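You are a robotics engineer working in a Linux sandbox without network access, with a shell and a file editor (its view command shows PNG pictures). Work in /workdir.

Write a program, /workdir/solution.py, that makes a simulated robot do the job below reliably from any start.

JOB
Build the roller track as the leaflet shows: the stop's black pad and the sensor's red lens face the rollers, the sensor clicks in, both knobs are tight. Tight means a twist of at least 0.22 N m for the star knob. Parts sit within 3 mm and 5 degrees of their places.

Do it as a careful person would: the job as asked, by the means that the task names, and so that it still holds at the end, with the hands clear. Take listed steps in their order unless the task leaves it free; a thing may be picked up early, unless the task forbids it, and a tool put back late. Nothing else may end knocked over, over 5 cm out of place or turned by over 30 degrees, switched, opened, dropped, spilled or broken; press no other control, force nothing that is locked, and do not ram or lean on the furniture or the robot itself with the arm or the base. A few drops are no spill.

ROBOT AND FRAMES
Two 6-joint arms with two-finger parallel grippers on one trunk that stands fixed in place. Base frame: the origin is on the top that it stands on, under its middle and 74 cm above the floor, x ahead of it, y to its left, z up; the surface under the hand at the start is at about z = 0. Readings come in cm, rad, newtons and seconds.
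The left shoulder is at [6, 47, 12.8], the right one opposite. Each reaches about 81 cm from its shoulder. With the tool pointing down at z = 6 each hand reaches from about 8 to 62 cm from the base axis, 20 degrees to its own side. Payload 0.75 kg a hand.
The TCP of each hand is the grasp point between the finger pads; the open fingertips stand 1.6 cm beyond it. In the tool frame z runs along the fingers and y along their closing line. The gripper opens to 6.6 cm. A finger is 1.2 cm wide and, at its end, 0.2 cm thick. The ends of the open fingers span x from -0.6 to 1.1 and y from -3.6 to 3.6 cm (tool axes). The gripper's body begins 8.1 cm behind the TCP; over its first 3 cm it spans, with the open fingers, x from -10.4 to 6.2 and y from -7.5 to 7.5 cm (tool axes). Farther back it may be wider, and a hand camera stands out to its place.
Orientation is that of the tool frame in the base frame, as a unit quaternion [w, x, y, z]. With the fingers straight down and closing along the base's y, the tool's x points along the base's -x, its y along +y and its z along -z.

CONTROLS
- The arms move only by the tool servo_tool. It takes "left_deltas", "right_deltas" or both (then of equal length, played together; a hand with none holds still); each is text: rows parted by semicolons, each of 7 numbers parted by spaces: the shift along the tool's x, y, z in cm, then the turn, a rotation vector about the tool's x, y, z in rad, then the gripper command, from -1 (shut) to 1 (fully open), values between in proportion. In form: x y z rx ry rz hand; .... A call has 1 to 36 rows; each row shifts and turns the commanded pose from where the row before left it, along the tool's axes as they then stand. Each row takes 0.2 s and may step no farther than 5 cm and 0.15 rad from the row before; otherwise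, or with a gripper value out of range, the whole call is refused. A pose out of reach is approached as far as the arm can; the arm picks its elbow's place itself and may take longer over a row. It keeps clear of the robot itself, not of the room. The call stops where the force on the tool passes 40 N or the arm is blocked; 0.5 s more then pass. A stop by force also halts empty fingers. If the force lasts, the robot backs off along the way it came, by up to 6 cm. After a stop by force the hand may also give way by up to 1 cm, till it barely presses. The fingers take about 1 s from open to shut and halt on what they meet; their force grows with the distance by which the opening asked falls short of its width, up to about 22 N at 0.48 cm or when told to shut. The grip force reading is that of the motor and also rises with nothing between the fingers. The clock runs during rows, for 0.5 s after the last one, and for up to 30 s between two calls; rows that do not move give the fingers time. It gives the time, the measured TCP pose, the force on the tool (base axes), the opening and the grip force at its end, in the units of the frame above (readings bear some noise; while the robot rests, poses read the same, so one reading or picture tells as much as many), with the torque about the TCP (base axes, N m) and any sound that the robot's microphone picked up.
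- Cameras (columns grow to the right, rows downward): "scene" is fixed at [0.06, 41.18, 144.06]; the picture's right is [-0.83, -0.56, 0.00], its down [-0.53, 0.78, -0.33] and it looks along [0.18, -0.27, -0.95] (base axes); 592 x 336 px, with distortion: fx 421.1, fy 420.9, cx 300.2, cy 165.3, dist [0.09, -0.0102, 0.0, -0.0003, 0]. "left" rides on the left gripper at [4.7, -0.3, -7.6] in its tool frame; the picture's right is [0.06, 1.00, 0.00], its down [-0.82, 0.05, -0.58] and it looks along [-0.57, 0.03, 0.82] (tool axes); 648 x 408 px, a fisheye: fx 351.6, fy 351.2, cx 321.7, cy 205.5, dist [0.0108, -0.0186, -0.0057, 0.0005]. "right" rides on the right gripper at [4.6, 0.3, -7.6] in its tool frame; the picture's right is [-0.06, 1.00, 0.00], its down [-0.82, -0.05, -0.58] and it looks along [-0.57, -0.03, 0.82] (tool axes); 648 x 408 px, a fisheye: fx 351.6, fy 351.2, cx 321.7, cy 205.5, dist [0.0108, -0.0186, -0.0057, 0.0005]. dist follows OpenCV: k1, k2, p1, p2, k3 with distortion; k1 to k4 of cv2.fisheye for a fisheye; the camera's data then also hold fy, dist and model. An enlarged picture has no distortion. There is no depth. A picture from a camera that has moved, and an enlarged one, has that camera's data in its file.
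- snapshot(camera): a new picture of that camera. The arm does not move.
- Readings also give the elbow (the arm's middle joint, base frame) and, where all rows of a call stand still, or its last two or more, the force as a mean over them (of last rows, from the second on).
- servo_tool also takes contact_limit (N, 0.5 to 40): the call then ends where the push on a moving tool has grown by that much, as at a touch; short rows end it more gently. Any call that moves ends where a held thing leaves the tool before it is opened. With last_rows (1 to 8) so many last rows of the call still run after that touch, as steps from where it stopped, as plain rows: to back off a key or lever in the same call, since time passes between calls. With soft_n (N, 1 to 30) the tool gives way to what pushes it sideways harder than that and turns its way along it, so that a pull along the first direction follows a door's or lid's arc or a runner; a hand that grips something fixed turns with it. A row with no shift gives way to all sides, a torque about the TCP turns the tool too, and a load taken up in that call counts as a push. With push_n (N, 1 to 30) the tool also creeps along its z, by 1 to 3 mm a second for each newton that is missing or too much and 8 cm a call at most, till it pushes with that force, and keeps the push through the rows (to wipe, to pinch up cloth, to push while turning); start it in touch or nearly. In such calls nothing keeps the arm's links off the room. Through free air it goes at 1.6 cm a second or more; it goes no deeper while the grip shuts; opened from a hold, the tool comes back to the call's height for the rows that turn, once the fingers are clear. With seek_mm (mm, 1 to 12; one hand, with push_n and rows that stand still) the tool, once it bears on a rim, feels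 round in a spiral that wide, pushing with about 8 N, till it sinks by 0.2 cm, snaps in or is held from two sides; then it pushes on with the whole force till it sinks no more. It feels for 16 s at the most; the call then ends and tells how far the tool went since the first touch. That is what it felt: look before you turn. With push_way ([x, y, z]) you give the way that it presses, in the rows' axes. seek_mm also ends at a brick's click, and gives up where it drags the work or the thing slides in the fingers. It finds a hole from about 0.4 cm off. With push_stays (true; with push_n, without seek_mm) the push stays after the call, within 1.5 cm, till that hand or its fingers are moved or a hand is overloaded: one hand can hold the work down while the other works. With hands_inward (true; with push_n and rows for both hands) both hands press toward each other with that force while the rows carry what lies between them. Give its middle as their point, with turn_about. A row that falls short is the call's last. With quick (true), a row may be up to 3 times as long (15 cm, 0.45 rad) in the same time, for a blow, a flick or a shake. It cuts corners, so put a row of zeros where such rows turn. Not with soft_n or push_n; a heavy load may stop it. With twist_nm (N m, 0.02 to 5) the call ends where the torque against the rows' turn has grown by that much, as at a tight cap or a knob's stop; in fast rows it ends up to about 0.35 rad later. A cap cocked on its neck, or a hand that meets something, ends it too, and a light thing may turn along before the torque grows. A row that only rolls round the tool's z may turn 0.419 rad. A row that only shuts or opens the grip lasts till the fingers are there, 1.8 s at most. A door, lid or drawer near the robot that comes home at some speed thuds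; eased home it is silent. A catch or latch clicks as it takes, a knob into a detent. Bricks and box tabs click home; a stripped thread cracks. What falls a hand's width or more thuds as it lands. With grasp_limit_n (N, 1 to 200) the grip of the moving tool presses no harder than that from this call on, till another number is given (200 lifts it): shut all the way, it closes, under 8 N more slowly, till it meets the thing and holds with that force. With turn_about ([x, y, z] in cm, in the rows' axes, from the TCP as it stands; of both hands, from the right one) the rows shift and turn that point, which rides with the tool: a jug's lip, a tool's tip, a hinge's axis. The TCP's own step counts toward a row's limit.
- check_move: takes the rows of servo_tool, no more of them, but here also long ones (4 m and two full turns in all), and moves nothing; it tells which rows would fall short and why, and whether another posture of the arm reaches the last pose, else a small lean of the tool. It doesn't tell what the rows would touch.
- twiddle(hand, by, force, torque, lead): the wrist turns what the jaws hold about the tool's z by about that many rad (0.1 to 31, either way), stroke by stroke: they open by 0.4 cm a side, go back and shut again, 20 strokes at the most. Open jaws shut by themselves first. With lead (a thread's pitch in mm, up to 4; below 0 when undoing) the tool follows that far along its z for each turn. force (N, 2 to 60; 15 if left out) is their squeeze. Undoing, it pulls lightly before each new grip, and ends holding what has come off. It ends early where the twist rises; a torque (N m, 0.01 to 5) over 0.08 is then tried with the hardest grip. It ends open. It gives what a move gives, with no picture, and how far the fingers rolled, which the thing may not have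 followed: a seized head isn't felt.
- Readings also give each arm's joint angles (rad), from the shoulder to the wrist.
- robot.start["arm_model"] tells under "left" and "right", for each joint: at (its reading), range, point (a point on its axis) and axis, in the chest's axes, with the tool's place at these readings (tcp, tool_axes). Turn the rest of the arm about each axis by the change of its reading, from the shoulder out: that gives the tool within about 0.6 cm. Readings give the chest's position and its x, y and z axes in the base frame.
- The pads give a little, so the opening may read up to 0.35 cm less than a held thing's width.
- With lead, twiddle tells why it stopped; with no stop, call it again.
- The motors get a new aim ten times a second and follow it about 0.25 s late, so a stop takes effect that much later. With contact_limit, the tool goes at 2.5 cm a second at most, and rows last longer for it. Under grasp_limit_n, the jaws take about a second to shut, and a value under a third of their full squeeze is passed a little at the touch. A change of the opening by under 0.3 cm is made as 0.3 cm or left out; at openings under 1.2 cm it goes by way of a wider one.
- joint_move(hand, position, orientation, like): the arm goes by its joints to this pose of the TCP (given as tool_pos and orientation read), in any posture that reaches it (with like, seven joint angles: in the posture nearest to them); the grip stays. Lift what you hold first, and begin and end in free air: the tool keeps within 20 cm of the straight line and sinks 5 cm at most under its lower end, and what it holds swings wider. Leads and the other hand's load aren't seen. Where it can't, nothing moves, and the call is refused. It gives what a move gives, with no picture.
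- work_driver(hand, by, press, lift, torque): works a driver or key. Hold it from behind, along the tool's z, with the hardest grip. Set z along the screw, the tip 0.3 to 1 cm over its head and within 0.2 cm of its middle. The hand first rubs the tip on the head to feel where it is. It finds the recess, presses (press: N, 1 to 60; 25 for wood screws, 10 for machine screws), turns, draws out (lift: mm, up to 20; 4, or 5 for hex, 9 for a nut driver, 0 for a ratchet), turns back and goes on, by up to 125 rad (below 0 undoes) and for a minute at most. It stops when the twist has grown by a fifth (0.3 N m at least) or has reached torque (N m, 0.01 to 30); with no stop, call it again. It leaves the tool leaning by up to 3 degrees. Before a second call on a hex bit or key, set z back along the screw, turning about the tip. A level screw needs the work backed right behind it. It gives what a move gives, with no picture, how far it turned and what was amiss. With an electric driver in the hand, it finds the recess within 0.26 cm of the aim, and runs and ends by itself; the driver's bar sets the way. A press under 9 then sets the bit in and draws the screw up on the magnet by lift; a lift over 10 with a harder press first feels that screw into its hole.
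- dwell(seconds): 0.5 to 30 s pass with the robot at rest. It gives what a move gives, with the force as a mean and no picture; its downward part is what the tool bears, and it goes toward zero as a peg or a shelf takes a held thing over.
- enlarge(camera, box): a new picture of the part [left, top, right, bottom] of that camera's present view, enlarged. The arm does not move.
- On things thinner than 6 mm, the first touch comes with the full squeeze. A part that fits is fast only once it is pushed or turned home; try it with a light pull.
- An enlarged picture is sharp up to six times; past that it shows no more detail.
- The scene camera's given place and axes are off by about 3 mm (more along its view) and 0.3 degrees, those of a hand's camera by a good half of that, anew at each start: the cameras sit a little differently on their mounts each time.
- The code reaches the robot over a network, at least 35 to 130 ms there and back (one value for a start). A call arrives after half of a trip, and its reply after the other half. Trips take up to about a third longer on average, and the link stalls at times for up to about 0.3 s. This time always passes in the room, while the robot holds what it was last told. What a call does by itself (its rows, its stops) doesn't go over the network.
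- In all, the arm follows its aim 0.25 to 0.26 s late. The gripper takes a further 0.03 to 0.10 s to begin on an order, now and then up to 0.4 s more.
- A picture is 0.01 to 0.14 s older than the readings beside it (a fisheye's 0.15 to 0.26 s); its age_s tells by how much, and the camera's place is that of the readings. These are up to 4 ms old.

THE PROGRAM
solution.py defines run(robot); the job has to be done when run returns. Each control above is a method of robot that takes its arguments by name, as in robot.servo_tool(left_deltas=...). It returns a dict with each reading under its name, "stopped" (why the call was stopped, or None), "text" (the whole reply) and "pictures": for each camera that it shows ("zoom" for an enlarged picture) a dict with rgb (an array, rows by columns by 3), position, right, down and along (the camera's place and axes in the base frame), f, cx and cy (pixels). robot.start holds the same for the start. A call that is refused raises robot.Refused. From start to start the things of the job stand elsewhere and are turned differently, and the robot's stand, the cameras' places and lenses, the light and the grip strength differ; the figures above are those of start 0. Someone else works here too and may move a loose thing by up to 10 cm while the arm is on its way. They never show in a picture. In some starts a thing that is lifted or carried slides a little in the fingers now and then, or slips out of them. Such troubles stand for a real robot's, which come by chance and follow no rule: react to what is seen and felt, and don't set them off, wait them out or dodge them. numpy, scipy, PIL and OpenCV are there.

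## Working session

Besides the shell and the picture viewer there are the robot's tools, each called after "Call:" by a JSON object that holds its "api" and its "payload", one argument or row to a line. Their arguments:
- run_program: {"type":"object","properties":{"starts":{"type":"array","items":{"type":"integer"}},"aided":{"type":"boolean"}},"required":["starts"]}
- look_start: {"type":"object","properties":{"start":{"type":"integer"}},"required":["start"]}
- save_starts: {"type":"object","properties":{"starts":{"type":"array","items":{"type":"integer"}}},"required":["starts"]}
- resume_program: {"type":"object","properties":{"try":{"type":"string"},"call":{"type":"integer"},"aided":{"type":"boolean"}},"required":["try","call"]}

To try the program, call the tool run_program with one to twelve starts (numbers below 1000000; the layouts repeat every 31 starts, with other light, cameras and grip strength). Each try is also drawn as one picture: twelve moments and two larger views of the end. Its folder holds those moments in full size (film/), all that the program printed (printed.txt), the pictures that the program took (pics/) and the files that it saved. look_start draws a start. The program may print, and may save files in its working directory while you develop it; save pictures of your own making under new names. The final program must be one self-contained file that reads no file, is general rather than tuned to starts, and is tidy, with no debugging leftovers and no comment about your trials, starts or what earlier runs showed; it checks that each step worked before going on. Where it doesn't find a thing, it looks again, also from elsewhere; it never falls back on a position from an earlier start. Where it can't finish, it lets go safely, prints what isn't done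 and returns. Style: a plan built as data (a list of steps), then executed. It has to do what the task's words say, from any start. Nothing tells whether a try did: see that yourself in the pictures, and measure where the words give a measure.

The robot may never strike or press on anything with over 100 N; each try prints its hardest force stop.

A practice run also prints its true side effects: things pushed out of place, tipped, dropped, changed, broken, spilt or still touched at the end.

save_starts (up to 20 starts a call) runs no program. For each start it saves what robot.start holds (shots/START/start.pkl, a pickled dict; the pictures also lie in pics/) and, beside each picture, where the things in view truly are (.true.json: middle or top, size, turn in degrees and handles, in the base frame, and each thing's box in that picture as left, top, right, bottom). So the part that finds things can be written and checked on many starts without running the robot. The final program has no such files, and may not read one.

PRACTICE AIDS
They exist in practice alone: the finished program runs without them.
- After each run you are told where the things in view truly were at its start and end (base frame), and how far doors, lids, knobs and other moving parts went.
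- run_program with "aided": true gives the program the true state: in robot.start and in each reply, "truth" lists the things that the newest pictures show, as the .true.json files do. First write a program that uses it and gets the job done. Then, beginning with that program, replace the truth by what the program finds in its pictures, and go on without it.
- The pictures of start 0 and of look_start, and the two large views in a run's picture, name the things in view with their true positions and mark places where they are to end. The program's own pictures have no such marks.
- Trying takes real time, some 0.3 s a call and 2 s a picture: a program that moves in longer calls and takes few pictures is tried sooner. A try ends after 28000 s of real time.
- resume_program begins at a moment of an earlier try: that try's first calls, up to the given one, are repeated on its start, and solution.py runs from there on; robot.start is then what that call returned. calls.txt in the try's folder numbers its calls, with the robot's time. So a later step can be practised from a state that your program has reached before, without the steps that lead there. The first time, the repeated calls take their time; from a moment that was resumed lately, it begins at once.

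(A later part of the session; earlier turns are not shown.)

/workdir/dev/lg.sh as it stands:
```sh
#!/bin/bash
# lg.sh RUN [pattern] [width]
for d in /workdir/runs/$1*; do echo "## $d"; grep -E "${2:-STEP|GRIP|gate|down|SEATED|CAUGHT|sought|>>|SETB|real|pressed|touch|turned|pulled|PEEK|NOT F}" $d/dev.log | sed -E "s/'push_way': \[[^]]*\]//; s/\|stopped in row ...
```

Call:
{"api": "run_program", "payload": {
  "starts": [0,1,5,13,15,2,3,4],
  "aided": true
}}

```text
start 0: the program ran to its end; ended at 1335 s after 774 calls; force stops 0; side effects: none; picture: runs/024_start0/film.png
truly, at the start (base frame, cm): track frame middle [28.9, 3.7, 3.2], turned -82.0 degrees; steel roller middle [34.7, 38.3, 2.2], turned -90.0 degrees; steel roller middle [27.3, -21.6, 2.2], turned -93.0 degrees; steel roller middle [34.8, 27.1, 2.2], turned -90.0 degrees; steel roller middle [26.7, -32.8, 2.2], turned -93.0 degrees; brake roller middle [34.7, 32.7, 2.2], turned -90.0 degrees; brake roller middle [27.0, -27.2, 2.2], turned -93.0 degrees; end stop middle [35.2, -46.7, 2.5], turned -100.0 degrees; guide rail middle [51.5, 26.4, 0.8], turned 87.0 degrees; guide rail middle [56.5, -8.9, 0.8], turned -91.0 degrees; star knob middle [34.2, 46.4, 1.3], turned -68.0 degrees; star knob middle [30.8, 53.0, 1.3], turned -79.0 degrees; photo sensor middle [65.7, -26.2, 1.0], turned -32.0 degrees; roller cradle middle [27.0, -27.3, 1.3], turned -93.0 degrees; roller cradle middle [34.7, 32.6, 1.3], turned -90.0 degrees; leaflet middle [69.5, 3.7, 13.3], turned -90.0 degrees
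truly, at the end (base frame, cm): track frame middle [28.9, 3.7, 3.2], turned -82.0 degrees; steel roller middle [26.1, 12.6, 3.4], turned -82.0 degrees; steel roller middle [26.8, 8.0, 3.4], turned -82.0 degrees; steel roller middle [25.6, 17.1, 3.4], turned 98.0 degrees; steel roller middle [27.6, 3.5, 3.4], turned 98.0 degrees; brake roller middle [28.8, -5.6, 3.4], turned -82.0 degrees; brake roller middle [28.2, -1.1, 3.4], turned 98.0 degrees; end stop middle [29.5, -10.3, 3.9], turned -82.0 degrees; guide rail middle [15.9, 4.1, 4.9], turned 98.0 degrees; guide rail middle [38.5, 7.4, 4.9], turned -82.0 degrees; star knob middle [38.5, 7.3, 6.9], turned -84.0 degrees; star knob middle [15.9, 4.1, 6.9], turned -113.0 degrees; photo sensor middle [43.4, -5.8, 4.3], turned -83.0 degrees; roller cradle middle [34.7, 32.6, 1.3], turned -90.0 degrees; roller cradle middle [27.0, -27.2, 1.3], turned -93.0 degrees
guide rail 1 on its pins: the guide rail is not where it was
star knob 1 tight: the knob does not take to its thread
The roller track is built.

start 1: the program ran to its end; ended at 643 s after 335 calls; force stops 0; side effects: none; picture: runs/024_start1/film.png
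truly, at the start (base frame, cm): track frame middle [27.0, 3.8, 3.2], turned -3.0 degrees; steel roller middle [34.8, 34.6, 2.2], turned -89.0 degrees; steel roller middle [36.0, -18.1, 2.2], turned -89.0 degrees; steel roller middle [35.1, 23.4, 2.2], turned -89.0 degrees; steel roller middle [36.1, -29.3, 2.2], turned -89.0 degrees; brake roller middle [35.0, 29.0, 2.2], turned -89.0 degrees; brake roller middle [36.0, -23.7, 2.2], turned -89.0 degrees; end stop middle [40.6, -46.9, 2.5], turned -171.0 degrees; guide rail middle [54.6, 44.0, 0.8], turned -7.0 degrees; guide rail middle [51.9, -15.6, 0.8], turned 93.0 degrees; star knob middle [53.7, 33.6, 1.3], turned -86.0 degrees; star knob middle [53.2, 25.2, 1.3], turned 102.0 degrees; photo sensor middle [61.9, -34.9, 1.0], turned 66.0 degrees; roller cradle middle [35.0, 28.9, 1.3], turned -89.0 degrees; roller cradle middle [36.0, -23.7, 1.3], turned -89.0 degrees; leaflet middle [68.7, 5.3, 13.3], turned -92.0 degrees
truly, at the end (base frame, cm): track frame middle [27.0, 3.7, 3.2], turned -3.0 degrees; steel roller middle [22.4, 2.5, 3.4], turned 177.0 degrees; steel roller middle [17.8, 2.8, 3.4], turned -3.0 degrees; steel roller middle [13.2, 3.1, 3.4], turned 177.0 degrees; steel roller middle [27.0, 2.4, 3.4], turned -3.0 degrees; brake roller middle [36.2, 1.8, 3.4], turned 177.0 degrees; brake roller middle [31.6, 2.2, 3.4], turned -3.0 degrees; end stop middle [40.8, 1.6, 3.9], turned -3.0 degrees; guide rail middle [54.6, 44.0, 0.8], turned -7.0 degrees; guide rail middle [51.9, -15.6, 0.8], turned 93.0 degrees; star knob middle [53.7, 33.6, 1.3], turned -86.0 degrees; star knob middle [53.2, 25.2, 1.3], turned 102.0 degrees; photo sensor middle [40.5, 22.3, 1.6], turned 1.0 degrees; roller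 cradle middle [34.9, 29.0, 1.3], turned -89.0 degrees; roller cradle middle [36.0, -23.8, 1.3], turned -89.0 degrees
sensor clicked in: the sensor does not lie in its place
sensor clicked in: no way is seen to bring the sensor to its place
sensor clicked in: no way is seen to bring the sensor to its place
sensor clicked in: no way is seen to bring the sensor to its place
sensor clicked in: no way is seen to bring the sensor to its place
sensor clicked in: no way is seen to bring the sensor to its place
sensor clicked in: no way is seen to bring the sensor to its place
sensor clicked in: no way is seen to bring the sensor to its place
Not done: sensor clicked in, guide rail 1 on its pins, guide rail 2 on its pins, star knob 1 tight, star knob 2 tight

start 5: the program ran to its end; ended at 1432 s after 793 calls; force stops 0; side effects: none; picture: runs/024_start5/film.png
truly, at the start (base frame, cm): track frame middle [32.1, -6.9, 3.2], turned -94.0 degrees; steel roller middle [35.9, 27.9, 2.2], turned -88.0 degrees; steel roller middle [33.4, -29.2, 2.2], turned -87.0 degrees; steel roller middle [36.4, 16.7, 2.2], turned -88.0 degrees; steel roller middle [34.1, -40.4, 2.2], turned -87.0 degrees; brake roller middle [36.1, 22.3, 2.2], turned -88.0 degrees; brake roller middle [33.7, -34.8, 2.2], turned -87.0 degrees; end stop middle [29.1, -57.7, 2.5], turned 78.0 degrees; guide rail middle [54.4, 11.1, 0.8], turned -91.0 degrees; guide rail middle [50.8, -25.8, 0.8], turned -89.0 degrees; star knob middle [36.4, 36.2, 1.3], turned -118.0 degrees; star knob middle [17.7, 33.9, 1.3], turned -91.0 degrees; photo sensor middle [64.3, -34.5, 1.0], turned 50.0 degrees; roller cradle middle [33.7, -34.9, 1.3], turned -87.0 degrees; roller cradle middle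 [36.1, 22.2, 1.3], turned -88.0 degrees; leaflet middle [67.9, 3.6, 13.3], turned -93.0 degrees
truly, at the end (base frame, cm): track frame middle [32.1, -6.9, 3.2], turned -94.0 degrees; steel roller middle [31.3, 2.3, 3.4], turned 86.0 degrees; steel roller middle [31.0, -2.3, 3.4], turned -94.0 degrees; steel roller middle [31.6, 6.9, 3.4], turned -94.0 degrees; steel roller middle [30.7, -6.8, 3.4], turned 86.0 degrees; brake roller middle [30.0, -16.1, 3.4], turned 86.0 degrees; brake roller middle [30.3, -11.4, 3.4], turned -94.0 degrees; end stop middle [29.7, -20.6, 3.9], turned -94.0 degrees; guide rail middle [42.2, -5.4, 4.9], turned -94.0 degrees; guide rail middle [19.5, -3.7, 4.9], turned -94.0 degrees; star knob middle [19.4, -3.8, 6.9], turned 166.0 degrees; star knob middle [42.2, -5.4, 6.9], turned 174.0 degrees; photo sensor middle [44.2, -19.2, 4.3], turned -94.0 degrees; roller cradle middle [33.7, -34.9, 1.3], turned -87.0 degrees; roller cradle middle [36.1, 22.2, 1.3], turned -88.0 degrees
end stop in its slot: the end stop does not lie in its place
star knob 1 tight: the star knob is not seen in the fingers
The roller track is built.

start 13: the program ran to its end; ended at 284 s after 155 calls; force stops 0; side effects: none; picture: runs/024_start13/film.png
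truly, at the start (base frame, cm): track frame middle [28.2, -3.0, 3.2], turned -174.0 degrees; steel roller middle [33.0, 31.4, 2.2], turned -96.0 degrees; steel roller middle [29.0, -24.8, 2.2], turned -94.0 degrees; steel roller middle [31.8, 20.3, 2.2], turned -96.0 degrees; steel roller middle [28.3, -36.0, 2.2], turned -94.0 degrees; brake roller middle [32.4, 25.9, 2.2], turned -96.0 degrees; brake roller middle [28.7, -30.4, 2.2], turned -94.0 degrees; end stop middle [40.7, -54.0, 2.5], turned -121.0 degrees; guide rail middle [53.9, 23.7, 0.8], turned -80.0 degrees; guide rail middle [52.0, -6.2, 0.8], turned -78.0 degrees; star knob middle [43.2, 47.4, 1.3], turned -120.0 degrees; star knob middle [28.5, 47.2, 1.3], turned -37.0 degrees; photo sensor middle [64.3, -31.1, 1.0], turned -50.0 degrees; roller cradle middle [28.7, -30.5, 1.3], turned -94.0 degrees; roller cradle middle [32.4, 25.8, 1.3], turned -96.0 degrees; leaflet middle [69.3, -3.3, 13.3], turned -89.0 degrees
truly, at the end (base frame, cm): track frame middle [28.2, -3.0, 3.2], turned -174.0 degrees; steel roller middle [33.0, 31.5, 2.2], turned -96.0 degrees; steel roller middle [37.1, -0.6, 3.4], turned 6.0 degrees; steel roller middle [41.8, -0.1, 3.4], turned -173.0 degrees; steel roller middle [28.3, -36.1, 2.2], turned -94.0 degrees; brake roller middle [32.4, 25.9, 2.2], turned -96.0 degrees; brake roller middle [28.7, -30.5, 2.2], turned -94.0 degrees; end stop middle [40.7, -54.0, 2.5], turned -121.0 degrees; guide rail middle [53.9, 23.7, 0.8], turned -80.0 degrees; guide rail middle [52.0, -6.2, 0.8], turned -78.0 degrees; star knob middle [43.2, 47.4, 1.3], turned -120.0 degrees; star knob middle [28.5, 47.2, 1.3], turned -37.0 degrees; photo sensor middle [64.3, -31.1, 1.0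], turned -50.0 degrees; roller cradle middle [28.7, -30.6, 1.3], turned -94.0 degrees; roller cradle middle [32.4, 25.9, 1.3], turned -96.0 degrees
steel roller in slot 1: the steel roller does not lie in its place
steel roller in slot 2: the steel roller does not lie in its place
steel roller in slot 2: no way is seen to bring the steel roller to its place
steel roller in slot 2: no way is seen to bring the steel roller to its place
steel roller in slot 2: no way is seen to bring the steel roller to its place
steel roller in slot 2: no way is seen to bring the steel roller to its place
steel roller in slot 2: no way is seen to bring the steel roller to its place
steel roller in slot 2: no way is seen to bring the steel roller to its place
steel roller in slot 2: no way is seen to bring the steel roller to its place
Not done: steel roller in slot 2, steel roller in slot 3, steel roller in slot 4, brake roller in slot 5, brake roller in slot 6, end stop in its slot, sensor clicked in, guide rail 1 on its pins, guide rail 2 on its pins, star knob 1 tight, star knob 2 tight

start 15: the program ran to its end; ended at 1188 s after 622 calls; force stops 0; side effects: none; picture: runs/024_start15/film.png
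truly, at the start (base frame, cm): track frame middle [23.4, -5.2, 3.2], turned -91.0 degrees; steel roller middle [26.6, 30.7, 2.2], turned -95.0 degrees; steel roller middle [35.7, -27.8, 2.2], turned -93.0 degrees; steel roller middle [25.7, 19.5, 2.2], turned -95.0 degrees; steel roller middle [35.1, -39.0, 2.2], turned -93.0 degrees; brake roller middle [26.2, 25.1, 2.2], turned -95.0 degrees; brake roller middle [35.4, -33.4, 2.2], turned -93.0 degrees; end stop middle [29.7, -56.1, 2.5], turned -19.0 degrees; guide rail middle [56.0, 29.4, 0.8], turned -112.0 degrees; guide rail middle [59.7, -48.1, 0.8], turned -81.0 degrees; star knob middle [19.8, 41.0, 1.3], turned -73.0 degrees; star knob middle [40.3, 38.0, 1.3], turned -1.0 degrees; photo sensor middle [45.3, -50.1, 1.0], turned -90.0 degrees; roller cradle middle [26.2, 25.1, 1.3], turned -95.0 degrees; roller cradle middle [35.4, -33.5, 1.3], turned -93.0 degrees
truly, at the end (base frame, cm): track frame middle [23.4, -5.2, 3.2], turned -91.0 degrees; steel roller middle [22.2, 4.0, 3.4], turned -92.0 degrees; steel roller middle [22.0, -0.6, 3.4], turned -92.0 degrees; steel roller middle [22.3, 8.6, 3.4], turned -92.0 degrees; steel roller middle [21.9, -5.2, 3.4], turned -92.0 degrees; brake roller middle [21.8, -14.4, 3.4], turned 89.0 degrees; brake roller middle [21.7, -9.8, 3.4], turned -91.0 degrees; end stop middle [21.5, -19.0, 3.9], turned -91.0 degrees; guide rail middle [33.4, -3.1, 4.9], turned -91.0 degrees; guide rail middle [10.6, -2.6, 4.9], turned 88.0 degrees; star knob middle [19.8, 41.0, 1.3], turned -73.0 degrees; star knob middle [33.4, -3.2, 6.9], turned -4.0 degrees; photo sensor middle [36.1, -16.9, 4.3], turned -91.0 degrees; roller cradle middle [35.4, -33.5, 1.3], turned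 -93.0 degrees; roller cradle middle [26.2, 25.1, 1.3], turned -95.0 degrees
end stop in its slot: the end stop does not lie in its place
star knob 2 tight: the left arm was stopped: out of reach
star knob 2 tight: the left arm was stopped: out of reach
star knob 2 tight: the left arm was stopped: out of reach
star knob 2 tight: the left arm was stopped: out of reach
star knob 2 tight: the left arm was stopped: out of reach
star knob 2 tight: the left arm was stopped: out of reach
star knob 2 tight: the left arm was stopped: out of reach
star knob 2 tight: the left arm was stopped: out of reach
hands clear: joint_move was refused: it found no way there; nothing moved
Not done: star knob 2 tight

start 2: the program ran to its end; ended at 1096 s after 631 calls; force stops 0; side effects: none; picture: runs/024_start2/film.png
truly, at the start (base frame, cm): track frame middle [29.1, 2.5, 3.2], turned -89.0 degrees; steel roller middle [32.1, 35.8, 2.2], turned -85.0 degrees; steel roller middle [28.3, -23.0, 2.2], turned -96.0 degrees; steel roller middle [33.1, 24.6, 2.2], turned -85.0 degrees; steel roller middle [27.3, -34.1, 2.2], turned -96.0 degrees; brake roller middle [32.6, 30.2, 2.2], turned -85.0 degrees; brake roller middle [27.8, -28.5, 2.2], turned -96.0 degrees; end stop middle [38.6, -41.2, 2.5], turned 92.0 degrees; guide rail middle [50.8, 29.0, 0.8], turned -84.0 degrees; guide rail middle [48.7, -12.4, 0.8], turned -98.0 degrees; star knob middle [34.7, 47.3, 1.3], turned 57.0 degrees; star knob middle [60.6, 30.1, 1.3], turned -120.0 degrees; photo sensor middle [47.8, -35.2, 1.0], turned 100.0 degrees; roller cradle middle [27.8, -28.6, 1.3], turned -96.0 degrees; roller cradle middle [32.6, 30.1, 1.3], turned -85.0 degrees; leaflet middle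 [67.7, 1.2, 13.3], turned -89.0 degrees
truly, at the end (base frame, cm): track frame middle [29.1, 2.5, 3.2], turned -89.0 degrees; steel roller middle [27.6, 11.7, 3.4], turned 91.0 degrees; steel roller middle [27.6, 7.0, 3.4], turned -89.0 degrees; steel roller middle [27.6, 16.3, 3.4], turned 91.0 degrees; steel roller middle [27.7, 2.4, 3.4], turned -89.0 degrees; brake roller middle [27.8, -6.7, 3.4], turned -89.0 degrees; brake roller middle [27.8, -2.2, 3.4], turned -89.0 degrees; end stop middle [28.0, -11.4, 3.9], turned -89.0 degrees; guide rail middle [16.3, 4.6, 4.9], turned -89.0 degrees; guide rail middle [39.1, 4.9, 4.9], turned -89.0 degrees; star knob middle [16.3, 4.6, 6.9], turned 0.0 degrees; star knob middle [39.1, 4.9, 6.9], turned -149.0 degrees; photo sensor middle [42.3, -8.7, 4.3], turned -89.0 degrees; roller cradle middle [32.6, 30.2, 1.3], turned -85.0 degrees; roller cradle middle [27.8, -28.6, 1.3], turned -96.0 degrees
The roller track is built.

start 3: the program ran to its end; ended at 520 s after 288 calls; force stops 0; side effects: none; picture: runs/024_start3/film.png
truly, at the start (base frame, cm): track frame middle [33.4, 2.1, 3.2], turned -91.0 degrees; steel roller middle [36.9, 36.5, 2.2], turned -96.0 degrees; steel roller middle [31.7, -19.2, 2.2], turned -88.0 degrees; steel roller middle [35.8, 25.3, 2.2], turned -96.0 degrees; steel roller middle [32.1, -30.4, 2.2], turned -88.0 degrees; brake roller middle [36.4, 30.9, 2.2], turned -96.0 degrees; brake roller middle [31.9, -24.8, 2.2], turned -88.0 degrees; end stop middle [34.6, -47.3, 2.5], turned -83.0 degrees; guide rail middle [54.3, 26.2, 0.8], turned -85.0 degrees; guide rail middle [54.5, -7.2, 0.8], turned -95.0 degrees; star knob middle [37.5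, 51.8, 1.3], turned -20.0 degrees; star knob middle [62.7, 37.5, 1.3], turned 93.0 degrees; photo sensor middle [56.2, -29.4, 1.0], turned 133.0 degrees; roller cradle middle [31.9, -24.9, 1.3], turned -88.0 degrees; roller cradle middle [36.3, 30.8, 1.3], turned -96.0 degrees; leaflet middle [68.7, -2.6, 13.3], turned -92.0 degrees
truly, at the end (base frame, cm): track frame middle [33.4, 2.1, 3.2], turned -91.0 degrees; steel roller middle [32.1, 11.2, 3.4], turned -91.0 degrees; steel roller middle [32.0, 6.6, 3.4], turned 89.0 degrees; steel roller middle [32.2, 15.9, 3.4], turned -91.0 degrees; steel roller middle [32.0, 2.1, 3.4], turned 89.0 degrees; brake roller middle [31.9, -7.2, 3.4], turned 89.0 degrees; brake roller middle [32.0, -2.5, 3.4], turned -91.0 degrees; end stop middle [31.8, -11.8, 3.9], turned -91.0 degrees; guide rail middle [54.3, 26.2, 0.8], turned -85.0 degrees; guide rail middle [54.5, -7.2, 0.8], turned -95.0 degrees; star knob middle [37.5, 51.8, 1.3], turned -20.0 degrees; star knob middle [62.7, 37.5, 1.3], turned 93.0 degrees; photo sensor middle [50.9, -26.7, 1.0], turned 149.0 degrees; roller cradle middle [36.3, 30.9, 1.3], turned -96.0 degrees; roller cradle middle [31.9, -24.8, 1.3], turned -88.0 degrees
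sensor clicked in: the sensor is not where it was
sensor clicked in: no way is seen to bring the sensor to its place
sensor clicked in: no way is seen to bring the sensor to its place
sensor clicked in: no way is seen to bring the sensor to its place
sensor clicked in: no way is seen to bring the sensor to its place
sensor clicked in: no way is seen to bring the sensor to its place
sensor clicked in: no way is seen to bring the sensor to its place
sensor clicked in: no way is seen to bring the sensor to its place
Not done: sensor clicked in, guide rail 1 on its pins, guide rail 2 on its pins, star knob 1 tight, star knob 2 tight

start 4: the program ran to its end; ended at 1339 s after 781 calls; force stops 0; side effects: none; picture: runs/024_start4/film.png
truly, at the start (base frame, cm): track frame middle [27.4, -6.7, 3.2], turned -162.0 degrees; steel roller middle [23.0, 27.3, 2.2], turned -90.0 degrees; steel roller middle [35.2, -31.7, 2.2], turned -83.0 degrees; steel roller middle [22.9, 16.1, 2.2], turned -90.0 degrees; steel roller middle [36.5, -42.9, 2.2], turned -83.0 degrees; brake roller middle [22.9, 21.7, 2.2], turned -90.0 degrees; brake roller middle [35.8, -37.3, 2.2], turned -83.0 degrees; end stop middle [30.6, -55.2, 2.5], turned 78.0 degrees; guide rail middle [54.0, 15.2, 0.8], turned -86.0 degrees; guide rail middle [53.3, -24.8, 0.8], turned -85.0 degrees; star knob middle [48.6, 42.8, 1.3], turned 67.0 degrees; star knob middle [38.5, 41.8, 1.3], turned 121.0 degrees; photo sensor middle [64.5, -35.4, 1.0], turned -84.0 degrees; roller cradle middle [35.8, -37.4, 1.3], turned -83.0 degrees; roller cradle middle [22.9, 21.6, 1.3], turned -90.0 degrees
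truly, at the end (base frame, cm): track frame middle [27.4, -6.8, 3.2], turned -162.0 degrees; steel roller middle [31.2, -4.0, 3.4], turned 18.0 degrees; steel roller middle [35.6, -2.5, 3.4], turned 18.0 degrees; steel roller middle [40.1, -1.3, 3.4], turned 18.0 degrees; steel roller middle [26.9, -5.5, 3.4], turned 18.0 degrees; brake roller middle [22.5, -6.9, 3.4], turned -162.0 degrees; brake roller middle [18.1, -8.2, 3.4], turned 18.0 degrees; end stop middle [13.7, -9.5, 3.9], turned -162.0 degrees; guide rail middle [25.6, 6.2, 4.9], turned -162.0 degrees; guide rail middle [32.6, -15.6, 4.9], turned -162.0 degrees; star knob middle [25.6, 6.1, 6.9], turned 16.0 degrees; star knob middle [32.5, -15.6, 6.9], turned 24.0 degrees; photo sensor middle [20.4, -22.6, 4.3], turned -162.0 degrees; roller cradle middle [35.8, -37.3, 1.3], turned -84.0 degrees; roller cradle middle [22.9, 21.6, 1.3], turned -90.0 degrees
steel roller in slot 4: the steel roller has slipped out
end stop in its slot: the end stop does not lie in its place
guide rail 1 on its pins: the guide rail has been moved
guide rail 1 on its pins: the guide rail is not where it was
guide rail 2 on its pins: the guide rail has slipped out
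The roller track is built.
```

```bash
cd /workdir && dev/lg.sh 024 'STEP.* [1-9]$|SETB|CAUGHT|STRAY|real|NOT F|leant|heard|SEATED' 170 | head -230
```

```text
## /workdir/runs/024_start0
51|92 real 94s cpu 12s pics 24
69|125 STRAY steel roller 0.68 -> 0.76, 147.6 -> 151.7
80|141 SEATED? steel roller [0.02 0.02 0.11] [-11.51   0.02   3.34]
109|190 SEATED? steel roller [0.06 0.01 0.14] [-6.94 -0.01  3.35]
142|242 SEATED? steel roller [0.01 0.04 0.08] [-2.3  -0.04  3.33]
172|298 SEATED? steel roller [0.02 0.   0.16] [2.29 0.   3.28]
203|357 SEATED? brake roller [0.06 0.04 0.11] [6.94 0.04 3.31]
232|407 SEATED? brake roller [0.02 0.05 0.22] [11.49  0.05  3.25]
268|466 SEATED? end stop [0.04 0.06 0.14] [16.34 -0.05  1.49]
314|539 STRAY sensor 0.69 -> 0.85, 98.2 -> 109.0
330|560 SEATED? sensor [0.04 0.02 0.09] [13.67 14.1   2.28]
342|583   >> servo_tool {} None heard: snap
347|589 SEATED? sensor [0.03 0.03 0.11] [13.7  14.07  2.29]
355|605 SETBACK the guide rail is not where it was
355|605 ==== STEP guide rail 1 on its pins 1
407|688 SEATED? guide rail [0.1  0.09 0.17] [-0.1  11.44  4.23]
444|747 SEATED? guide rail [0.02 0.07 0.27] [  0.  -11.4   4.2]
461|775 STRAY frame 0.52 -> 0.79, 8.6 -> 12.9
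532|916 SETBACK the knob does not take to its thread
532|916 ==== STEP star knob 1 tight 1
597|1033 STRAY frame 0.17 -> 0.63, 7.5 -> 32.0
670|1159 SEATED? star knob [0.01 0.02 0.01] [ 0.01 11.37  5.68]
773|1328 SEATED? star knob [0.02 0.02 0.01] [  0.02 -11.41   5.68]
774|1335 real 1327s cpu 134s pics 167
## /workdir/runs/024_start1
46|78 real 82s cpu 12s pics 22
74|134 SEATED? steel roller [0.03 0.   0.1 ] [-11.47   0.     3.33]
103|186 STRAY steel roller 0.61 -> 0.77, 189.1 -> 203.3
103|186 SEATED? steel roller [0.04 0.51 2.11] [-6.88  0.48  2.1 ]
104|186 STRAY steel roller 0.49 -> 0.85, 154.5 -> 169.5
104|186 SEATED? steel roller [0.62 0.16 2.58] [-6.52  0.11  1.85]
105|186 STRAY steel roller 0.37 -> 0.91, 222.6 -> 331.5
105|186 SEATED? steel roller [0.09 0.22 0.23] [-6.84  0.22  3.56]
137|244 SEATED? steel roller [0.06 0.02 0.2 ] [-2.29 -0.02  3.28]
172|302 SEATED? steel roller [0.05 0.03 0.13] [2.32 0.03 3.32]
189|331 STRAY brake roller 0.68 -> 0.81, 116.9 -> 122.2
192|339 CAUGHT
201|351 SEATED? brake roller [0.04 0.07 0.21] [6.93 0.07 3.29]
233|406 SEATED? brake roller [0.06 0.06 0.21] [11.54 -0.06  3.26]
271|477 SEATED? end stop [0.03 0.06 0.38] [16.31 -0.05  1.61]
320|568 STRAY sensor 0.81 -> 0.96, 121.5 -> 132.4
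322|574 CAUGHT
333|601 STRAY sensor 0.12 -> 0.74, 76.4 -> 108.5
333|601 SEATED? sensor [0.46 0.24 2.96] [13.28 13.92 -0.61]
333|601 SETBACK the sensor does not lie in its place
333|601 ==== STEP sensor clicked in 1
333|601 SEATED? sensor [0.46 0.24 2.96] [13.28 13.92 -0.61]
333|601 SETBACK no way is seen to bring the sensor to its place
333|601 ==== STEP sensor clicked in 2
333|601 SEATED? sensor [0.46 0.24 2.96] [13.28 13.92 -0.61]
333|601 SETBACK no way is seen to bring the sensor to its place
333|601 ==== STEP sensor clicked in 3
333|601 SEATED? sensor [0.46 0.24 2.96] [13.28 13.92 -0.61]
333|601 SETBACK no way is seen to bring the sensor to its place
333|601 ==== STEP sensor clicked in 4
333|601 SEATED? sensor [0.46 0.24 2.96] [13.28 13.92 -0.61]
333|601 SETBACK no way is seen to bring the sensor to its place
333|601 ==== STEP sensor clicked in 5
333|601 SEATED? sensor [0.46 0.24 2.96] [13.28 13.92 -0.61]
333|601 SETBACK no way is seen to bring the sensor to its place
333|601 ==== STEP sensor clicked in 6
333|601 SEATED? sensor [0.46 0.24 2.96] [13.28 13.92 -0.61]
333|601 SETBACK no way is seen to bring the sensor to its place
333|601 ==== STEP sensor clicked in 7
333|601 SEATED? sensor [0.46 0.24 2.96] [13.28 13.92 -0.61]
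333|601 SETBACK no way is seen to bring the sensor to its place
335|643 real 591s cpu 110s pics 87
## /workdir/runs/024_start13
54|99 real 97s cpu 12s pics 25
83|147 STRAY steel roller 0.81 -> 0.88, 133.6 -> 138.2
83|147 SEATED? steel roller [0.22 1.3  2.04] [-11.36  -1.29   4.94]
84|147 STRAY steel roller 0.13 -> 0.77, 109.0 -> 154.9
84|147 SEATED? steel roller [0.61 1.35 1.7 ] [-11.01  -1.35   4.84]
85|147 SEATED? steel roller [0.15 1.64 0.2 ] [-11.44  -1.64   3.45]
85|147 SETBACK the steel roller does not lie in its place
85|147 ==== STEP steel roller in slot 1 1
102|169 STRAY steel roller 0.83 -> 0.91, 84.8 -> 96.3
121|193 SEATED? steel roller [0.04 0.01 0.03] [-11.54   0.01   3.42]
152|247 STRAY steel roller 0.75 -> 0.88, 167.7 -> 173.2
152|247 SEATED? steel roller [1.21 0.25 1.34] [-8.04 -0.24  2.25]
153|247 SEATED? steel roller [1.29 0.03 1.72] [-8.05  0.02  2.23]
154|247 STRAY steel roller 0.15 -> 0.66, 209.1 -> 258.5
154|247 SEATED? steel roller [2.26 0.02 0.41] [-9.16  0.01  3.61]
154|247 SETBACK the steel roller does not lie in its place
154|247 ==== STEP steel roller in slot 2 1
154|247 SETBACK no way is seen to bring the steel roller to its place
154|247 ==== STEP steel roller in slot 2 2
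154|247 SETBACK no way is seen to bring the steel roller to its place
154|247 ==== STEP steel roller in slot 2 3
154|247 SETBACK no way is seen to bring the steel roller to its place
154|247 ==== STEP steel roller in slot 2 4
154|247 SETBACK no way is seen to bring the steel roller to its place
154|247 ==== STEP steel roller in slot 2 5
154|247 SETBACK no way is seen to bring the steel roller to its place
154|247 ==== STEP steel roller in slot 2 6
154|247 SETBACK no way is seen to bring the steel roller to its place
154|247 ==== STEP steel roller in slot 2 7
154|247 SETBACK no way is seen to bring the steel roller to its place
155|284 real 345s cpu 107s pics 53
## /workdir/runs/024_start15
51|98 real 94s cpu 13s pics 24
82|145 SEATED? steel roller [0.05 0.02 0.08] [-11.46   0.02   3.34]
111|195 SEATED? steel roller [0.04 0.03 0.11] [-6.9   0.03  3.31]
140|248 SEATED? steel roller [0.04 0.02 0.18] [-2.3   0.02  3.27]
168|296 SEATED? steel roller [0.05 0.01 0.13] [2.33 0.01 3.28]
197|349 SEATED? brake roller [0.03 0.01 0.06] [ 6.88 -0.01  3.34]
222|399 CAUGHT
231|426 SEATED? brake roller [0.07 0.01 0.2 ] [11.54  0.01  3.26]
253|483 STRAY frame 0.90 -> 0.97, 197.7 -> 208.4
270|509 SEATED? end stop [0.19 0.08 0.73] [16.33  0.07  1.85]
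271|509 STRAY end stop 0.86 -> 0.98, 220.1 -> 232.5
271|509 SEATED? end stop [0.27 0.21 1.39] [16.24  0.18  2.01]
272|509 SEATED? end stop [0.22 0.2  1.49] [16.22  0.15  2.16]
272|509 SETBACK the end stop does not lie in its place
272|509 ==== STEP end stop in its slot 1
290|539 STRAY frame 0.83 -> 0.94, 196.8 -> 210.6
306|564 SEATED? end stop [0.06 0.09 0.14] [16.28 -0.09  1.47]
325|597 STRAY frame 0.82 -> 0.89, 98.8 -> 106.0
363|663 SEATED? sensor [0.03 0.03 0.15] [13.67 14.13  2.35]
375|688   >> servo_tool {} None heard: snap
380|694 SEATED? sensor [0.04 0.01 0.1 ] [13.67 14.09  2.3 ]
397|726 STRAY frame 0.68 -> 0.74, 86.3 -> 96.4
398|726 STRAY frame 0.52 -> 0.96, 28.4 -> 84.1
407|739 CAUGHT
416|757 SEATED? guide rail [0.16 0.06 0.23] [-0.16 11.34  4.27]
446|819 CAUGHT
455|835 SEATED? guide rail [0.08 0.06 0.16] [  0.08 -11.43   4.14]
555|1008 SEATED? star knob [0.01 0.01 0.  ] [ 0.01 11.38  5.67]
562|1033 SETBACK the left arm was stopped: out of reach
562|1033 ==== STEP star knob 2 tight 1
572|1058 SETBACK the left arm was stopped: out of reach
572|1058 ==== STEP star knob 2 tight 2
580|1079 SETBACK the left arm was stopped: out of reach
580|1079 ==== STEP star knob 2 tight 3
588|1101 SETBACK the left arm was stopped: out of reach
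588|1101 ==== STEP star knob 2 tight 4
596|1122 SETBACK the left arm was stopped: out of reach
596|1122 ==== STEP star knob 2 tight 5
604|1143 SETBACK the left arm was stopped: out of reach
604|1143 ==== STEP star knob 2 tight 6
612|1164 SETBACK the left arm was stopped: out of reach
612|1164 ==== STEP star knob 2 tight 7
620|1185 SETBACK the left arm was stopped: out of reach
620|1185 SETBACK joint_move was refused: it found no way there; nothing moved
620|1185 ==== STEP hands clear 1
621|1188 real 966s cpu 101s pics 132
## /workdir/runs/024_start2
53|106 real 107s cpu 17s pics 22
85|164 SEATED? steel roller [0.05 0.05 0.12] [-11.51   0.05   3.34]
116|221 SEATED? steel roller [0.03 0.01 0.16] [-6.93 -0.01  3.25]
146|272 SEATED? steel roller [0.04 0.03 0.1 ] [-2.26 -0.03  3.38]
165|306 STRAY steel roller 0.59 -> 0.66, 222.4 -> 239.2
176|324 SEATED? steel roller [0.05 0.03 0.1 ] [2.34 0.03 3.32]
205|369 SEATED? brake roller [0.04 0.01 0.08] [ 6.93 -0.01  3.34]
240|427 SEATED? brake roller [0.03 0.01 0.09] [11.48 -0.01  3.32]
274|490 SEATED? end stop [0.06 0.08 0.21] [16.32  0.08  1.5 ]
357|633 SEATED? sensor [0.04 0.03 0.12] [13.68 14.07  2.32]
369|650   >> servo_tool {} None heard: snap
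374|656 SEATED? sensor [0.04 0.03 0.05] [13.71 14.07  2.23]
406|701 SEATED? guide rail [0.05 0.05 0.11] [ 0.05 11.43  4.17]
423|734 STRAY frame 0.83 -> 0.98, 96.3 -> 115.8
424|734 STRAY frame 0.80 -> 0.89, 35.2 -> 46.1
438|754 SEATED? guide rail [0.03 0.09 0.22] [ -0.03 -11.35   4.24]
534|917 SEATED? star knob [0.01 0.03 0.01] [ 0.01 11.36  5.68]
630|1089 SEATED? star knob [0.   0.02 0.01] [ -0.   -11.41   5.68]
631|1096 real 1000s cpu 113s pics 132
## /workdir/runs/024_start3
47|78 real 87s cpu 13s pics 23
75|128 SEATED? steel roller [0.05 0.02 0.08] [-11.53  -0.02   3.35]
105|172 SEATED? steel roller [0.02 0.02 0.13] [-6.91  0.02  3.29]
141|234 SEATED? steel roller [0.03 0.01 0.1 ] [-2.28 -0.01  3.37]
173|292 SEATED? steel roller [0.03 0.04 0.13] [ 2.29 -0.04  3.28]
203|342 SEATED? brake roller [0.04 0.01 0.1 ] [6.87 0.01 3.34]
234|401 SEATED? brake roller [0.07 0.04 0.17] [11.56  0.04  3.28]
251|434 STRAY frame 0.57 -> 0.81, 111.1 -> 115.1
252|434 STRAY frame 0.42 -> 0.92, 48.6 -> 214.4
270|458 SEATED? end stop [0.06 0.05 0.2 ] [16.29 -0.05  1.53]
278|479 SETBACK the sensor is not where it was
278|479 ==== STEP sensor clicked in 1
287|498 SETBACK no way is seen to bring the sensor to its place
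287|498 ==== STEP sensor clicked in 2
287|498 SETBACK no way is seen to bring the sensor to its place
287|498 ==== STEP sensor clicked in 3
287|498 SETBACK no way is seen to bring the sensor to its place
287|498 ==== STEP sensor clicked in 4
287|498 SETBACK no way is seen to bring the sensor to its place
287|498 ==== STEP sensor clicked in 5
287|498 SETBACK no way is seen to bring the sensor to its place
287|498 ==== STEP sensor clicked in 6
287|498 SETBACK no way is seen to bring the sensor to its place
287|498 ==== STEP sensor clicked in 7
287|498 SETBACK no way is seen to bring the sensor to its place
288|520 real 506s cpu 83s pics 77
## /workdir/runs/024_start4
74|154 real 130s cpu 15s pics 27
107|207 SEATED? steel roller [0.03 0.02 0.02] [-11.52   0.02   3.41]
141|261 SEATED? steel roller [0.02 0.05 0.12] [-6.89 -0.05  3.33]
177|320 SEATED? steel roller [0.05 0.02 0.08] [-2.25  0.02  3.39]
191|345 SETBACK the steel roller has slipped out
191|345 ==== STEP steel roller in slot 4 1
233|407 SEATED? steel roller [0.11 0.   0.14] [ 2.37 -0.    3.26]
269|463 SEATED? brake roller [0.03 0.05 0.13] [6.87 0.05 3.34]
301|517 SEATED? brake roller [0.02 0.04 0.1 ] [11.51 -0.04  3.31]
320|549 STRAY end stop 0.61 -> 0.74, 128.0 -> 185.0
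320|549 STRAY frame 0.75 -> 0.81, 185.0 -> 214.8
337|572 SEATED? end stop [0.39 0.08 1.35] [16.16  0.    2.62]
338|572 SEATED? end stop [0.44 0.42 1.6 ] [16.04 -0.27  2.73]
339|572 STRAY end stop 0.79 -> 0.86, 237.4 -> 285.6
339|572 SEATED? end stop [0.38 0.46 1.33] [16.43 -0.36  2.56]
339|572 SETBACK the end stop does not lie in its place
339|572 ==== STEP end stop in its slot 1
373|614 SEATED? end stop [0.04 0.06 0.18] [16.29  0.06  1.57]
418|700 STRAY sensor 0.84 -> 0.93, 118.0 -> 121.3
421|706 CAUGHT
430|717 SEATED? sensor [0.04 0.03 0.14] [13.67 14.13  2.34]
442|739   >> servo_tool {} None heard: snap
447|745 SEATED? sensor [0.05 0.03 0.07] [13.68 14.1   2.26]
455|761 STRAY guide rail 0.05 -> 0.69, -26.1 -> 89.7
455|761 SETBACK the guide rail has been moved
455|761 ==== STEP guide rail 1 on its pins 1
460|775 SETBACK the guide rail is not where it was
460|775 ==== STEP guide rail 1 on its pins 2
489|819 CAUGHT
498|832 SEATED? guide rail [0.02 0.11 0.13] [-0.01 11.47  4.18]
514|864 SETBACK the guide rail has slipped out
514|864 ==== STEP guide rail 2 on its pins 1
540|910 STRAY frame 0.74 -> 0.90, 94.2 -> 119.1
542|910 STRAY guide rail 0.81 -> 0.89, 116.2 -> 293.7
548|921 CAUGHT
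```

```bash
cd /workdir && awk -F'|' '$1>=54 && $1<=86' runs/024_start13/dev.log | cut -c1-260
```

```text
54|99 sort end stop ['139.6/0.78', '206.0/0.97']
54|99 fit#25  right z x2.1 end stop m0.97 n367 d0.42/1.0 e[-0.12 -0.37  0.  ]
54|99 left off [-0.84 -0.18 -0.12  2.57 -0.    2.97] sd [0.17 0.23 0.38 0.1  0.23 0.29] sag [-0.24 -0.54 -0.43  0.22 -0.07 -0.12] fr [0.36 0.55 0.33 0.14 0.1  0.37]
54|99 right off [ 1.17  0.59 -0.48 -2.5   0.03 -2.18] sd [0.18 0.24 0.35 0.1  0.2  0.29] sag [-0.17 -0.73 -0.51  0.09 -0.05 -0.01] fr [0.31 0.57 0.35 0.2  0.13 0.42]
54|99    frame [28.31 -3.1   3.26] -174 e[ 0.11 -0.07  0.  ]
54|99    cradle [32.43 25.71  1.3 ] 84 e[ 0.03 -0.09  0.  ]
54|99    cradle [ 28.81 -30.55   1.3 ] 86 e[ 0.11 -0.05  0.  ]
54|99    brake roller [32.41 25.71  2.2 ] 84 e[ 0.01 -0.19  0.  ]
54|99    brake roller [ 28.81 -30.55   2.2 ] 86 e[ 0.11 -0.15 -0.  ]
54|99    steel roller [31.79 20.16  2.2 ] 84 e[-0.01 -0.14 -0.  ]
54|99    steel roller [33.02 31.28  2.2 ] 84 e[ 0.02 -0.12  0.  ]
54|99    steel roller [ 28.48 -36.14   2.2 ] 86 e[ 0.18 -0.14 -0.  ]
54|99    steel roller [ 29.15 -24.95   2.2 ] 86 e[ 0.15 -0.15  0.  ]
54|99    leaflet [69.47 -3.12 13.25] 1 
54|99    bench [17.49 -0.48 50.  ] 0 
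54|99    guide rail [54.   23.63  0.78] 100 e[ 0.1  -0.07 -0.02]
54|99    guide rail [52.16 -6.31  0.78] 102 e[ 0.16 -0.11 -0.02]
54|99    end stop [ 41.07 -54.13   2.5 ] -121 e[ 0.37 -0.13 -0.  ]
54|99    sensor [ 64.51 -31.22   1.  ] -50 e[ 0.21 -0.12 -0.  ]
54|99    star knob [28.53 46.94  1.25] 23 e[ 0.03 -0.26 -0.05]
54|99    star knob [43.21 47.21  1.25] -0 e[ 0.01 -0.19 -0.05]
54|99 real 97s cpu 12s pics 25
54|99 ==== STEP steel roller in slot 1 0
54|99 plan steel roller [('left', 46, '0', [32.0, 20.0]), ('left', 46, '1', [42.0, -0.0])]
54|99 travel right [ 33. -45.  22.] routes [0.5] 2.50 2.50
55|104 travel left [30.57 20.29 13.9 ] routes [0.5] 2.50 2.50
58|110 fit#26  left  x1.4 frame m0.95 n117 d0.05/0.2 e[ 0.11 -0.07  0.  ] ; cradle m0.87 n116 d0.14/0.2 e[ 0.03 -0.09  0.  ] ; steel roller m0.89 n95 d0.11/0.2 e[-0.01 -0.14 -0.  ]
58|110 shade 1.36
59|112 travel left [31.35 20.19  5.78] routes [0.15] 2.50 1.52
62|115 fit#27  left  x1.4 frame m0.90 n74 d0.07/0.0 e[ 0.08 -0.07  0.  ] ; cradle m0.88 n114 d0.06/0.1 e[-0.11 -0.12  0.  ] ; steel roller m0.93 n122 d0.06/0.1 e[-0.12 -0.14 -0.  ]
62|115 settled 0.09
63|117 settled 0.04
65|118 fit#28  left  x1.0 frame m0.62 n6 d0.03/0.0 e[ 0.08 -0.06 -0.  ] ; cradle m0.87 n105 d0.04/0.1 e[-0.1  -0.13  0.  ] ; steel roller m0.94 n122 d0.04/0.1 e[-0.1  -0.15 -0.01]
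66|120 GRIP steel roller 2.22 [ 0.04  0.01  0.03  0.1   0.09 -0.11]
68|123 plan steel roller [('left', 196, '0', [31.0, 20.0]), ('left', 196, '1', [42.0, -0.0])]
68|123 travel left [41.67 -0.28  7.24] routes [-1.48 -0.65  0.15] 2.39 1.43
71|131 fit#29  left  x0.5 steel roller m0.93 n122 d0.06/0.1 e[0.12 0.03 0.04] ; frame m0.94 n64 d0.05/0.1 e[ 0.09 -0.07 -0.  ]
72|131 fit#30  scene z x0.7 steel roller m0.91 n44 d0.05/0.0 e[0.09 0.02 0.1 ] ; frame m0.94 n191 d0.03/0.0 e[ 0.1  -0.05 -0.  ]
73|131 fit#31  right z x4.1 steel roller m0.91 n177 d0.27/0.3 e[ 0.09 -0.1   0.18] ; frame m0.86 n306 d0.12/0.3 e[ 0.1  -0.05 -0.  ]
73|131 inhand [0.33 0.   0.73] [-122.07 -122.28   10.42] sd [0.02 0.07 0.05 0.19 0.   0.15]
74|136 settled 0.12
75|138 gate 1.05 [0.01 0.05 0.21 0.01 0.1  0.1 ] [ 1.6 -0.8 -0.1]
76|139 down [ 0.01  0.02 -0.07 -0.31 -0.11 -0.11] [-1.7  0.8  5.4]
80|144 travel left [40.79  0.38 12.24] routes [0.5] 2.50 2.50
83|147 STRAY steel roller 0.81 -> 0.88, 133.6 -> 138.2
83|147 fit#32  left  x2.5 steel roller m0.88 n105 d1.96/2.4 e[ 0.13 -0.08 -0.01] ; frame m0.92 n175 d0.06/0.1 e[ 0.13 -0.05  0.  ]
83|147 SEATED? steel roller [0.22 1.3  2.04] [-11.36  -1.29   4.94]
84|147 STRAY steel roller 0.13 -> 0.77, 109.0 -> 154.9
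84|147 fit#33  scene z x0.7 steel roller m0.77 n71 d0.36/1.3 e[-0.16  1.13  1.53] ; frame m0.97 n225 d0.01/0.0 e[ 0.12 -0.09 -0.  ]
84|147 SEATED? steel roller [0.61 1.35 1.7 ] [-11.01  -1.35   4.84]
85|147 fit#34  right z x2.2 steel roller m0.66 n193 d1.49/0.6 e[-0.51  1.16  1.44] ; frame m0.86 n352 d0.02/0.1 e[ 0.13 -0.09  0.  ]
85|147 SEATED? steel roller [0.15 1.64 0.2 ] [-11.44  -1.64   3.45]
85|147 SETBACK the steel roller does not lie in its place
85|147 ==== STEP steel roller in slot 1 1
85|147 plan steel roller [('left', 60, '0', [42.0, 1.0]), ('left', 60, '0', [42.0, -0.0])]
85|147 travel left [41.45  2.6  15.16] routes [0.5] 2.50 2.50
```

```bash
cd /workdir && awk -F'|' '$1>=121 && $1<=155' runs/024_start13/dev.log | cut -c1-260 | head -70
```

```text
121|193 fit#44  left  x1.4 steel roller m0.88 n102 d0.06/0.2 e[ 0.01 -0.03 -0.01] ; frame m0.94 n207 d0.08/0.1 e[ 0.11 -0.09  0.  ]
121|193 SEATED? steel roller [0.04 0.01 0.03] [-11.54   0.01   3.42]
121|193 ==== STEP steel roller in slot 2 0
121|193 plan steel roller [('right', 146, '0', [29.0, -25.0]), ('right', 146, '0', [37.0, -1.0])]
121|193 travel left [33. 45. 22.] routes [0.5] 2.50 2.50
122|200 travel right [ 29.46 -24.95  13.98] routes [0.5] 2.50 2.50
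125|207 fit#45  right  x2.3 frame m0.94 n92 d0.15/0.2 e[ 0.08 -0.12 -0.  ] ; cradle m0.92 n165 d0.21/0.3 e[ 0.13 -0.03 -0.  ] ; steel roller m0.86 n103 d0.22/0.3 e[ 0.16 -0.13 -0.  ]
125|207 shade 1.31
126|208 travel right [ 29.32 -24.95   5.78] routes [0.15] 2.50 1.61
129|211 fit#46  right  x1.1 frame m0.95 n63 d0.06/0.0 e[ 0.04 -0.08 -0.01] ; cradle m0.92 n130 d0.07/0.1 e[ 0.03 -0.1   0.  ] ; steel roller m0.94 n132 d0.06/0.1 e[ 0.02 -0.13 -0.  ]
129|211 settled 0.04
131|214 settled 0.10
133|215 fit#47  right  x0.7 frame m1.00 n5 d0.01/0.0 e[ 0.04 -0.07 -0.  ] ; cradle m0.95 n123 d0.02/0.1 e[-0.02 -0.09  0.  ] ; steel roller m0.89 n134 d0.02/0.1 e[-0.02 -0.13 -0.  ]
134|217 GRIP steel roller 2.22 [-0.01 -0.12  0.05  0.18  0.23  0.21]
136|220 plan steel roller [('right', 196, '0', [29.0, -25.0]), ('right', 196, '0', [37.0, -1.0])]
136|220 travel right [37.   -0.28  7.18] routes [-0.91 -0.53  0.15] 2.50 1.30
140|230 fit#48  right  x1.2 steel roller m0.92 n134 d0.02/0.4 e[-0.05 -0.11  0.1 ] ; frame m0.81 n43 d0.12/0.1 e[ 0.04 -0.07 -0.  ]
141|230 fit#49  scene z x1.5 steel roller m0.78 n45 d0.12/0.4 e[ 0.08 -0.13  0.13] ; frame m0.97 n251 d0.08/0.0 e[ 0.04 -0.02  0.  ]
142|230 fit#50  left z x1.9 steel roller m0.91 n170 d0.21/0.4 e[0.06 0.01 0.11] ; frame m0.82 n502 d0.19/0.2 e[ 0.08 -0.03  0.  ]
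142|230 inhand [ 0.26 -0.    0.8 ] [127.28 126.9    0.42] sd [0.02 0.06 0.05 0.14 0.   0.14]
143|236 settled 0.12
144|237 gate 1.05 [-0.01  0.05  0.34  0.15  0.09 -0.09] [0.9 1.4 1. ]
145|238 down [ 0.08 -0.01 -0.02 -0.1  -0.03  0.01] [0.8 1.4 5.8]
149|244 travel right [36.09 -0.51 12.2 ] routes [0.33] 2.33 2.50
152|247 STRAY steel roller 0.75 -> 0.88, 167.7 -> 173.2
152|247 fit#51  right  x2.5 steel roller m0.88 n102 d1.69/1.1 e[ 0.16 -0.02  0.  ] ; frame m0.94 n238 d0.12/0.2 e[ 0.13 -0.06  0.  ]
152|247 SEATED? steel roller [1.21 0.25 1.34] [-8.04 -0.24  2.25]
153|247 fit#52  scene z x1.2 steel roller m0.71 n33 d0.31/1.8 e[ 1.27  0.41 -1.14] ; frame m0.98 n228 d0.06/0.1 e[ 0.13  0.01 -0.  ]
153|247 SEATED? steel roller [1.29 0.03 1.72] [-8.05  0.02  2.23]
154|247 STRAY steel roller 0.15 -> 0.66, 209.1 -> 258.5
154|247 fit#53  left z x3.2 steel roller m0.66 n164 d1.89/2.0 e[ 1.31  0.14 -1.17] ; frame m0.88 n459 d0.15/0.1 e[ 0.14 -0.01  0.  ]
154|247 SEATED? steel roller [2.26 0.02 0.41] [-9.16  0.01  3.61]
154|247 SETBACK the steel roller does not lie in its place
154|247 ==== STEP steel roller in slot 2 1
154|247 SETBACK no way is seen to bring the steel roller to its place
154|247 ==== STEP steel roller in slot 2 2
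154|247 SETBACK no way is seen to bring the steel roller to its place
154|247 ==== STEP steel roller in slot 2 3
154|247 SETBACK no way is seen to bring the steel roller to its place
154|247 ==== STEP steel roller in slot 2 4
154|247 SETBACK no way is seen to bring the steel roller to its place
154|247 ==== STEP steel roller in slot 2 5
154|247 SETBACK no way is seen to bring the steel roller to its place
154|247 ==== STEP steel roller in slot 2 6
154|247 SETBACK no way is seen to bring the steel roller to its place
154|247 ==== STEP steel roller in slot 2 7
154|247 SETBACK no way is seen to bring the steel roller to its place
154|247 ==== STEP hands clear 0
154|247 travel right [ 33. -45.  22.] routes [0.5] 2.50 2.50
155|284 left off [-0.84 -0.23  0.07  2.51 -0.14  3.02] sd [0.07 0.11 0.17 0.07 0.12 0.17] sag [-0.01 -1.18 -0.48  0.2  -0.12  0.08] fr [0.37 0.79 0.52 0.17 0.19 0.4 ]
155|284 right off [ 1.05  0.57 -0.46 -2.39 -0.05 -2.34] sd [0.08 0.11 0.17 0.06 0.12 0.18] sag [-0.22 -1.52 -0.09  0.17 -0.56 -0.09] fr [0.38 0.41 0.55 0.22 0.17 0.37]
155|284    frame [28.34 -3.05  3.26] -173 e[ 0.14 -0.03  0.  ]
155|284    cradle [32.33 25.68  1.31] 84 e[-0.07 -0.22  0.01]
155|284    cradle [ 28.7  -30.58   1.3 ] 87 e[0.   0.02 0.  ]
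155|284    brake roller [32.32 25.69  2.21] 84 e[-0.08 -0.21  0.01]
155|284    brake roller [ 28.7  -30.58   2.2 ] 87 e[-0.   -0.08  0.  ]
155|284    steel roller [41.88 -0.07  3.42] 7 e[0.08 0.03 0.02]
155|284    steel roller [32.93 31.25  2.21] 84 e[-0.07 -0.25  0.01]
155|284    steel roller [ 28.37 -36.16   2.2 ] 87 e[ 0.07 -0.06  0.  ]
155|284    steel roller [39.51 -0.35  3.62] -174 e[-2.29 -0.25  0.22]
155|284    leaflet [69.47 -3.05 13.25] 1 
155|284    bench [17.49 -0.4  50.  ] 0 
155|284    guide rail [54.   23.7   0.78] 100 e[ 0.1  -0.   -0.02]
155|284    guide rail [52.17 -6.24  0.78] 102 e[ 0.17 -0.04 -0.02]
155|284    end stop [ 41.15 -54.07   2.5 ] -121 e[ 0.45 -0.07 -0.  ]
155|284    sensor [ 64.52 -31.14   1.  ] -50 e[ 0.22 -0.04 -0.  ]
155|284    star knob [28.52 47.    1.25] 23 e[ 0.02 -0.2  -0.05]
155|284    star knob [43.21 47.29  1.25] -0 e[ 0.01 -0.11 -0.05]
155|284 real 345s cpu 107s pics 53
```

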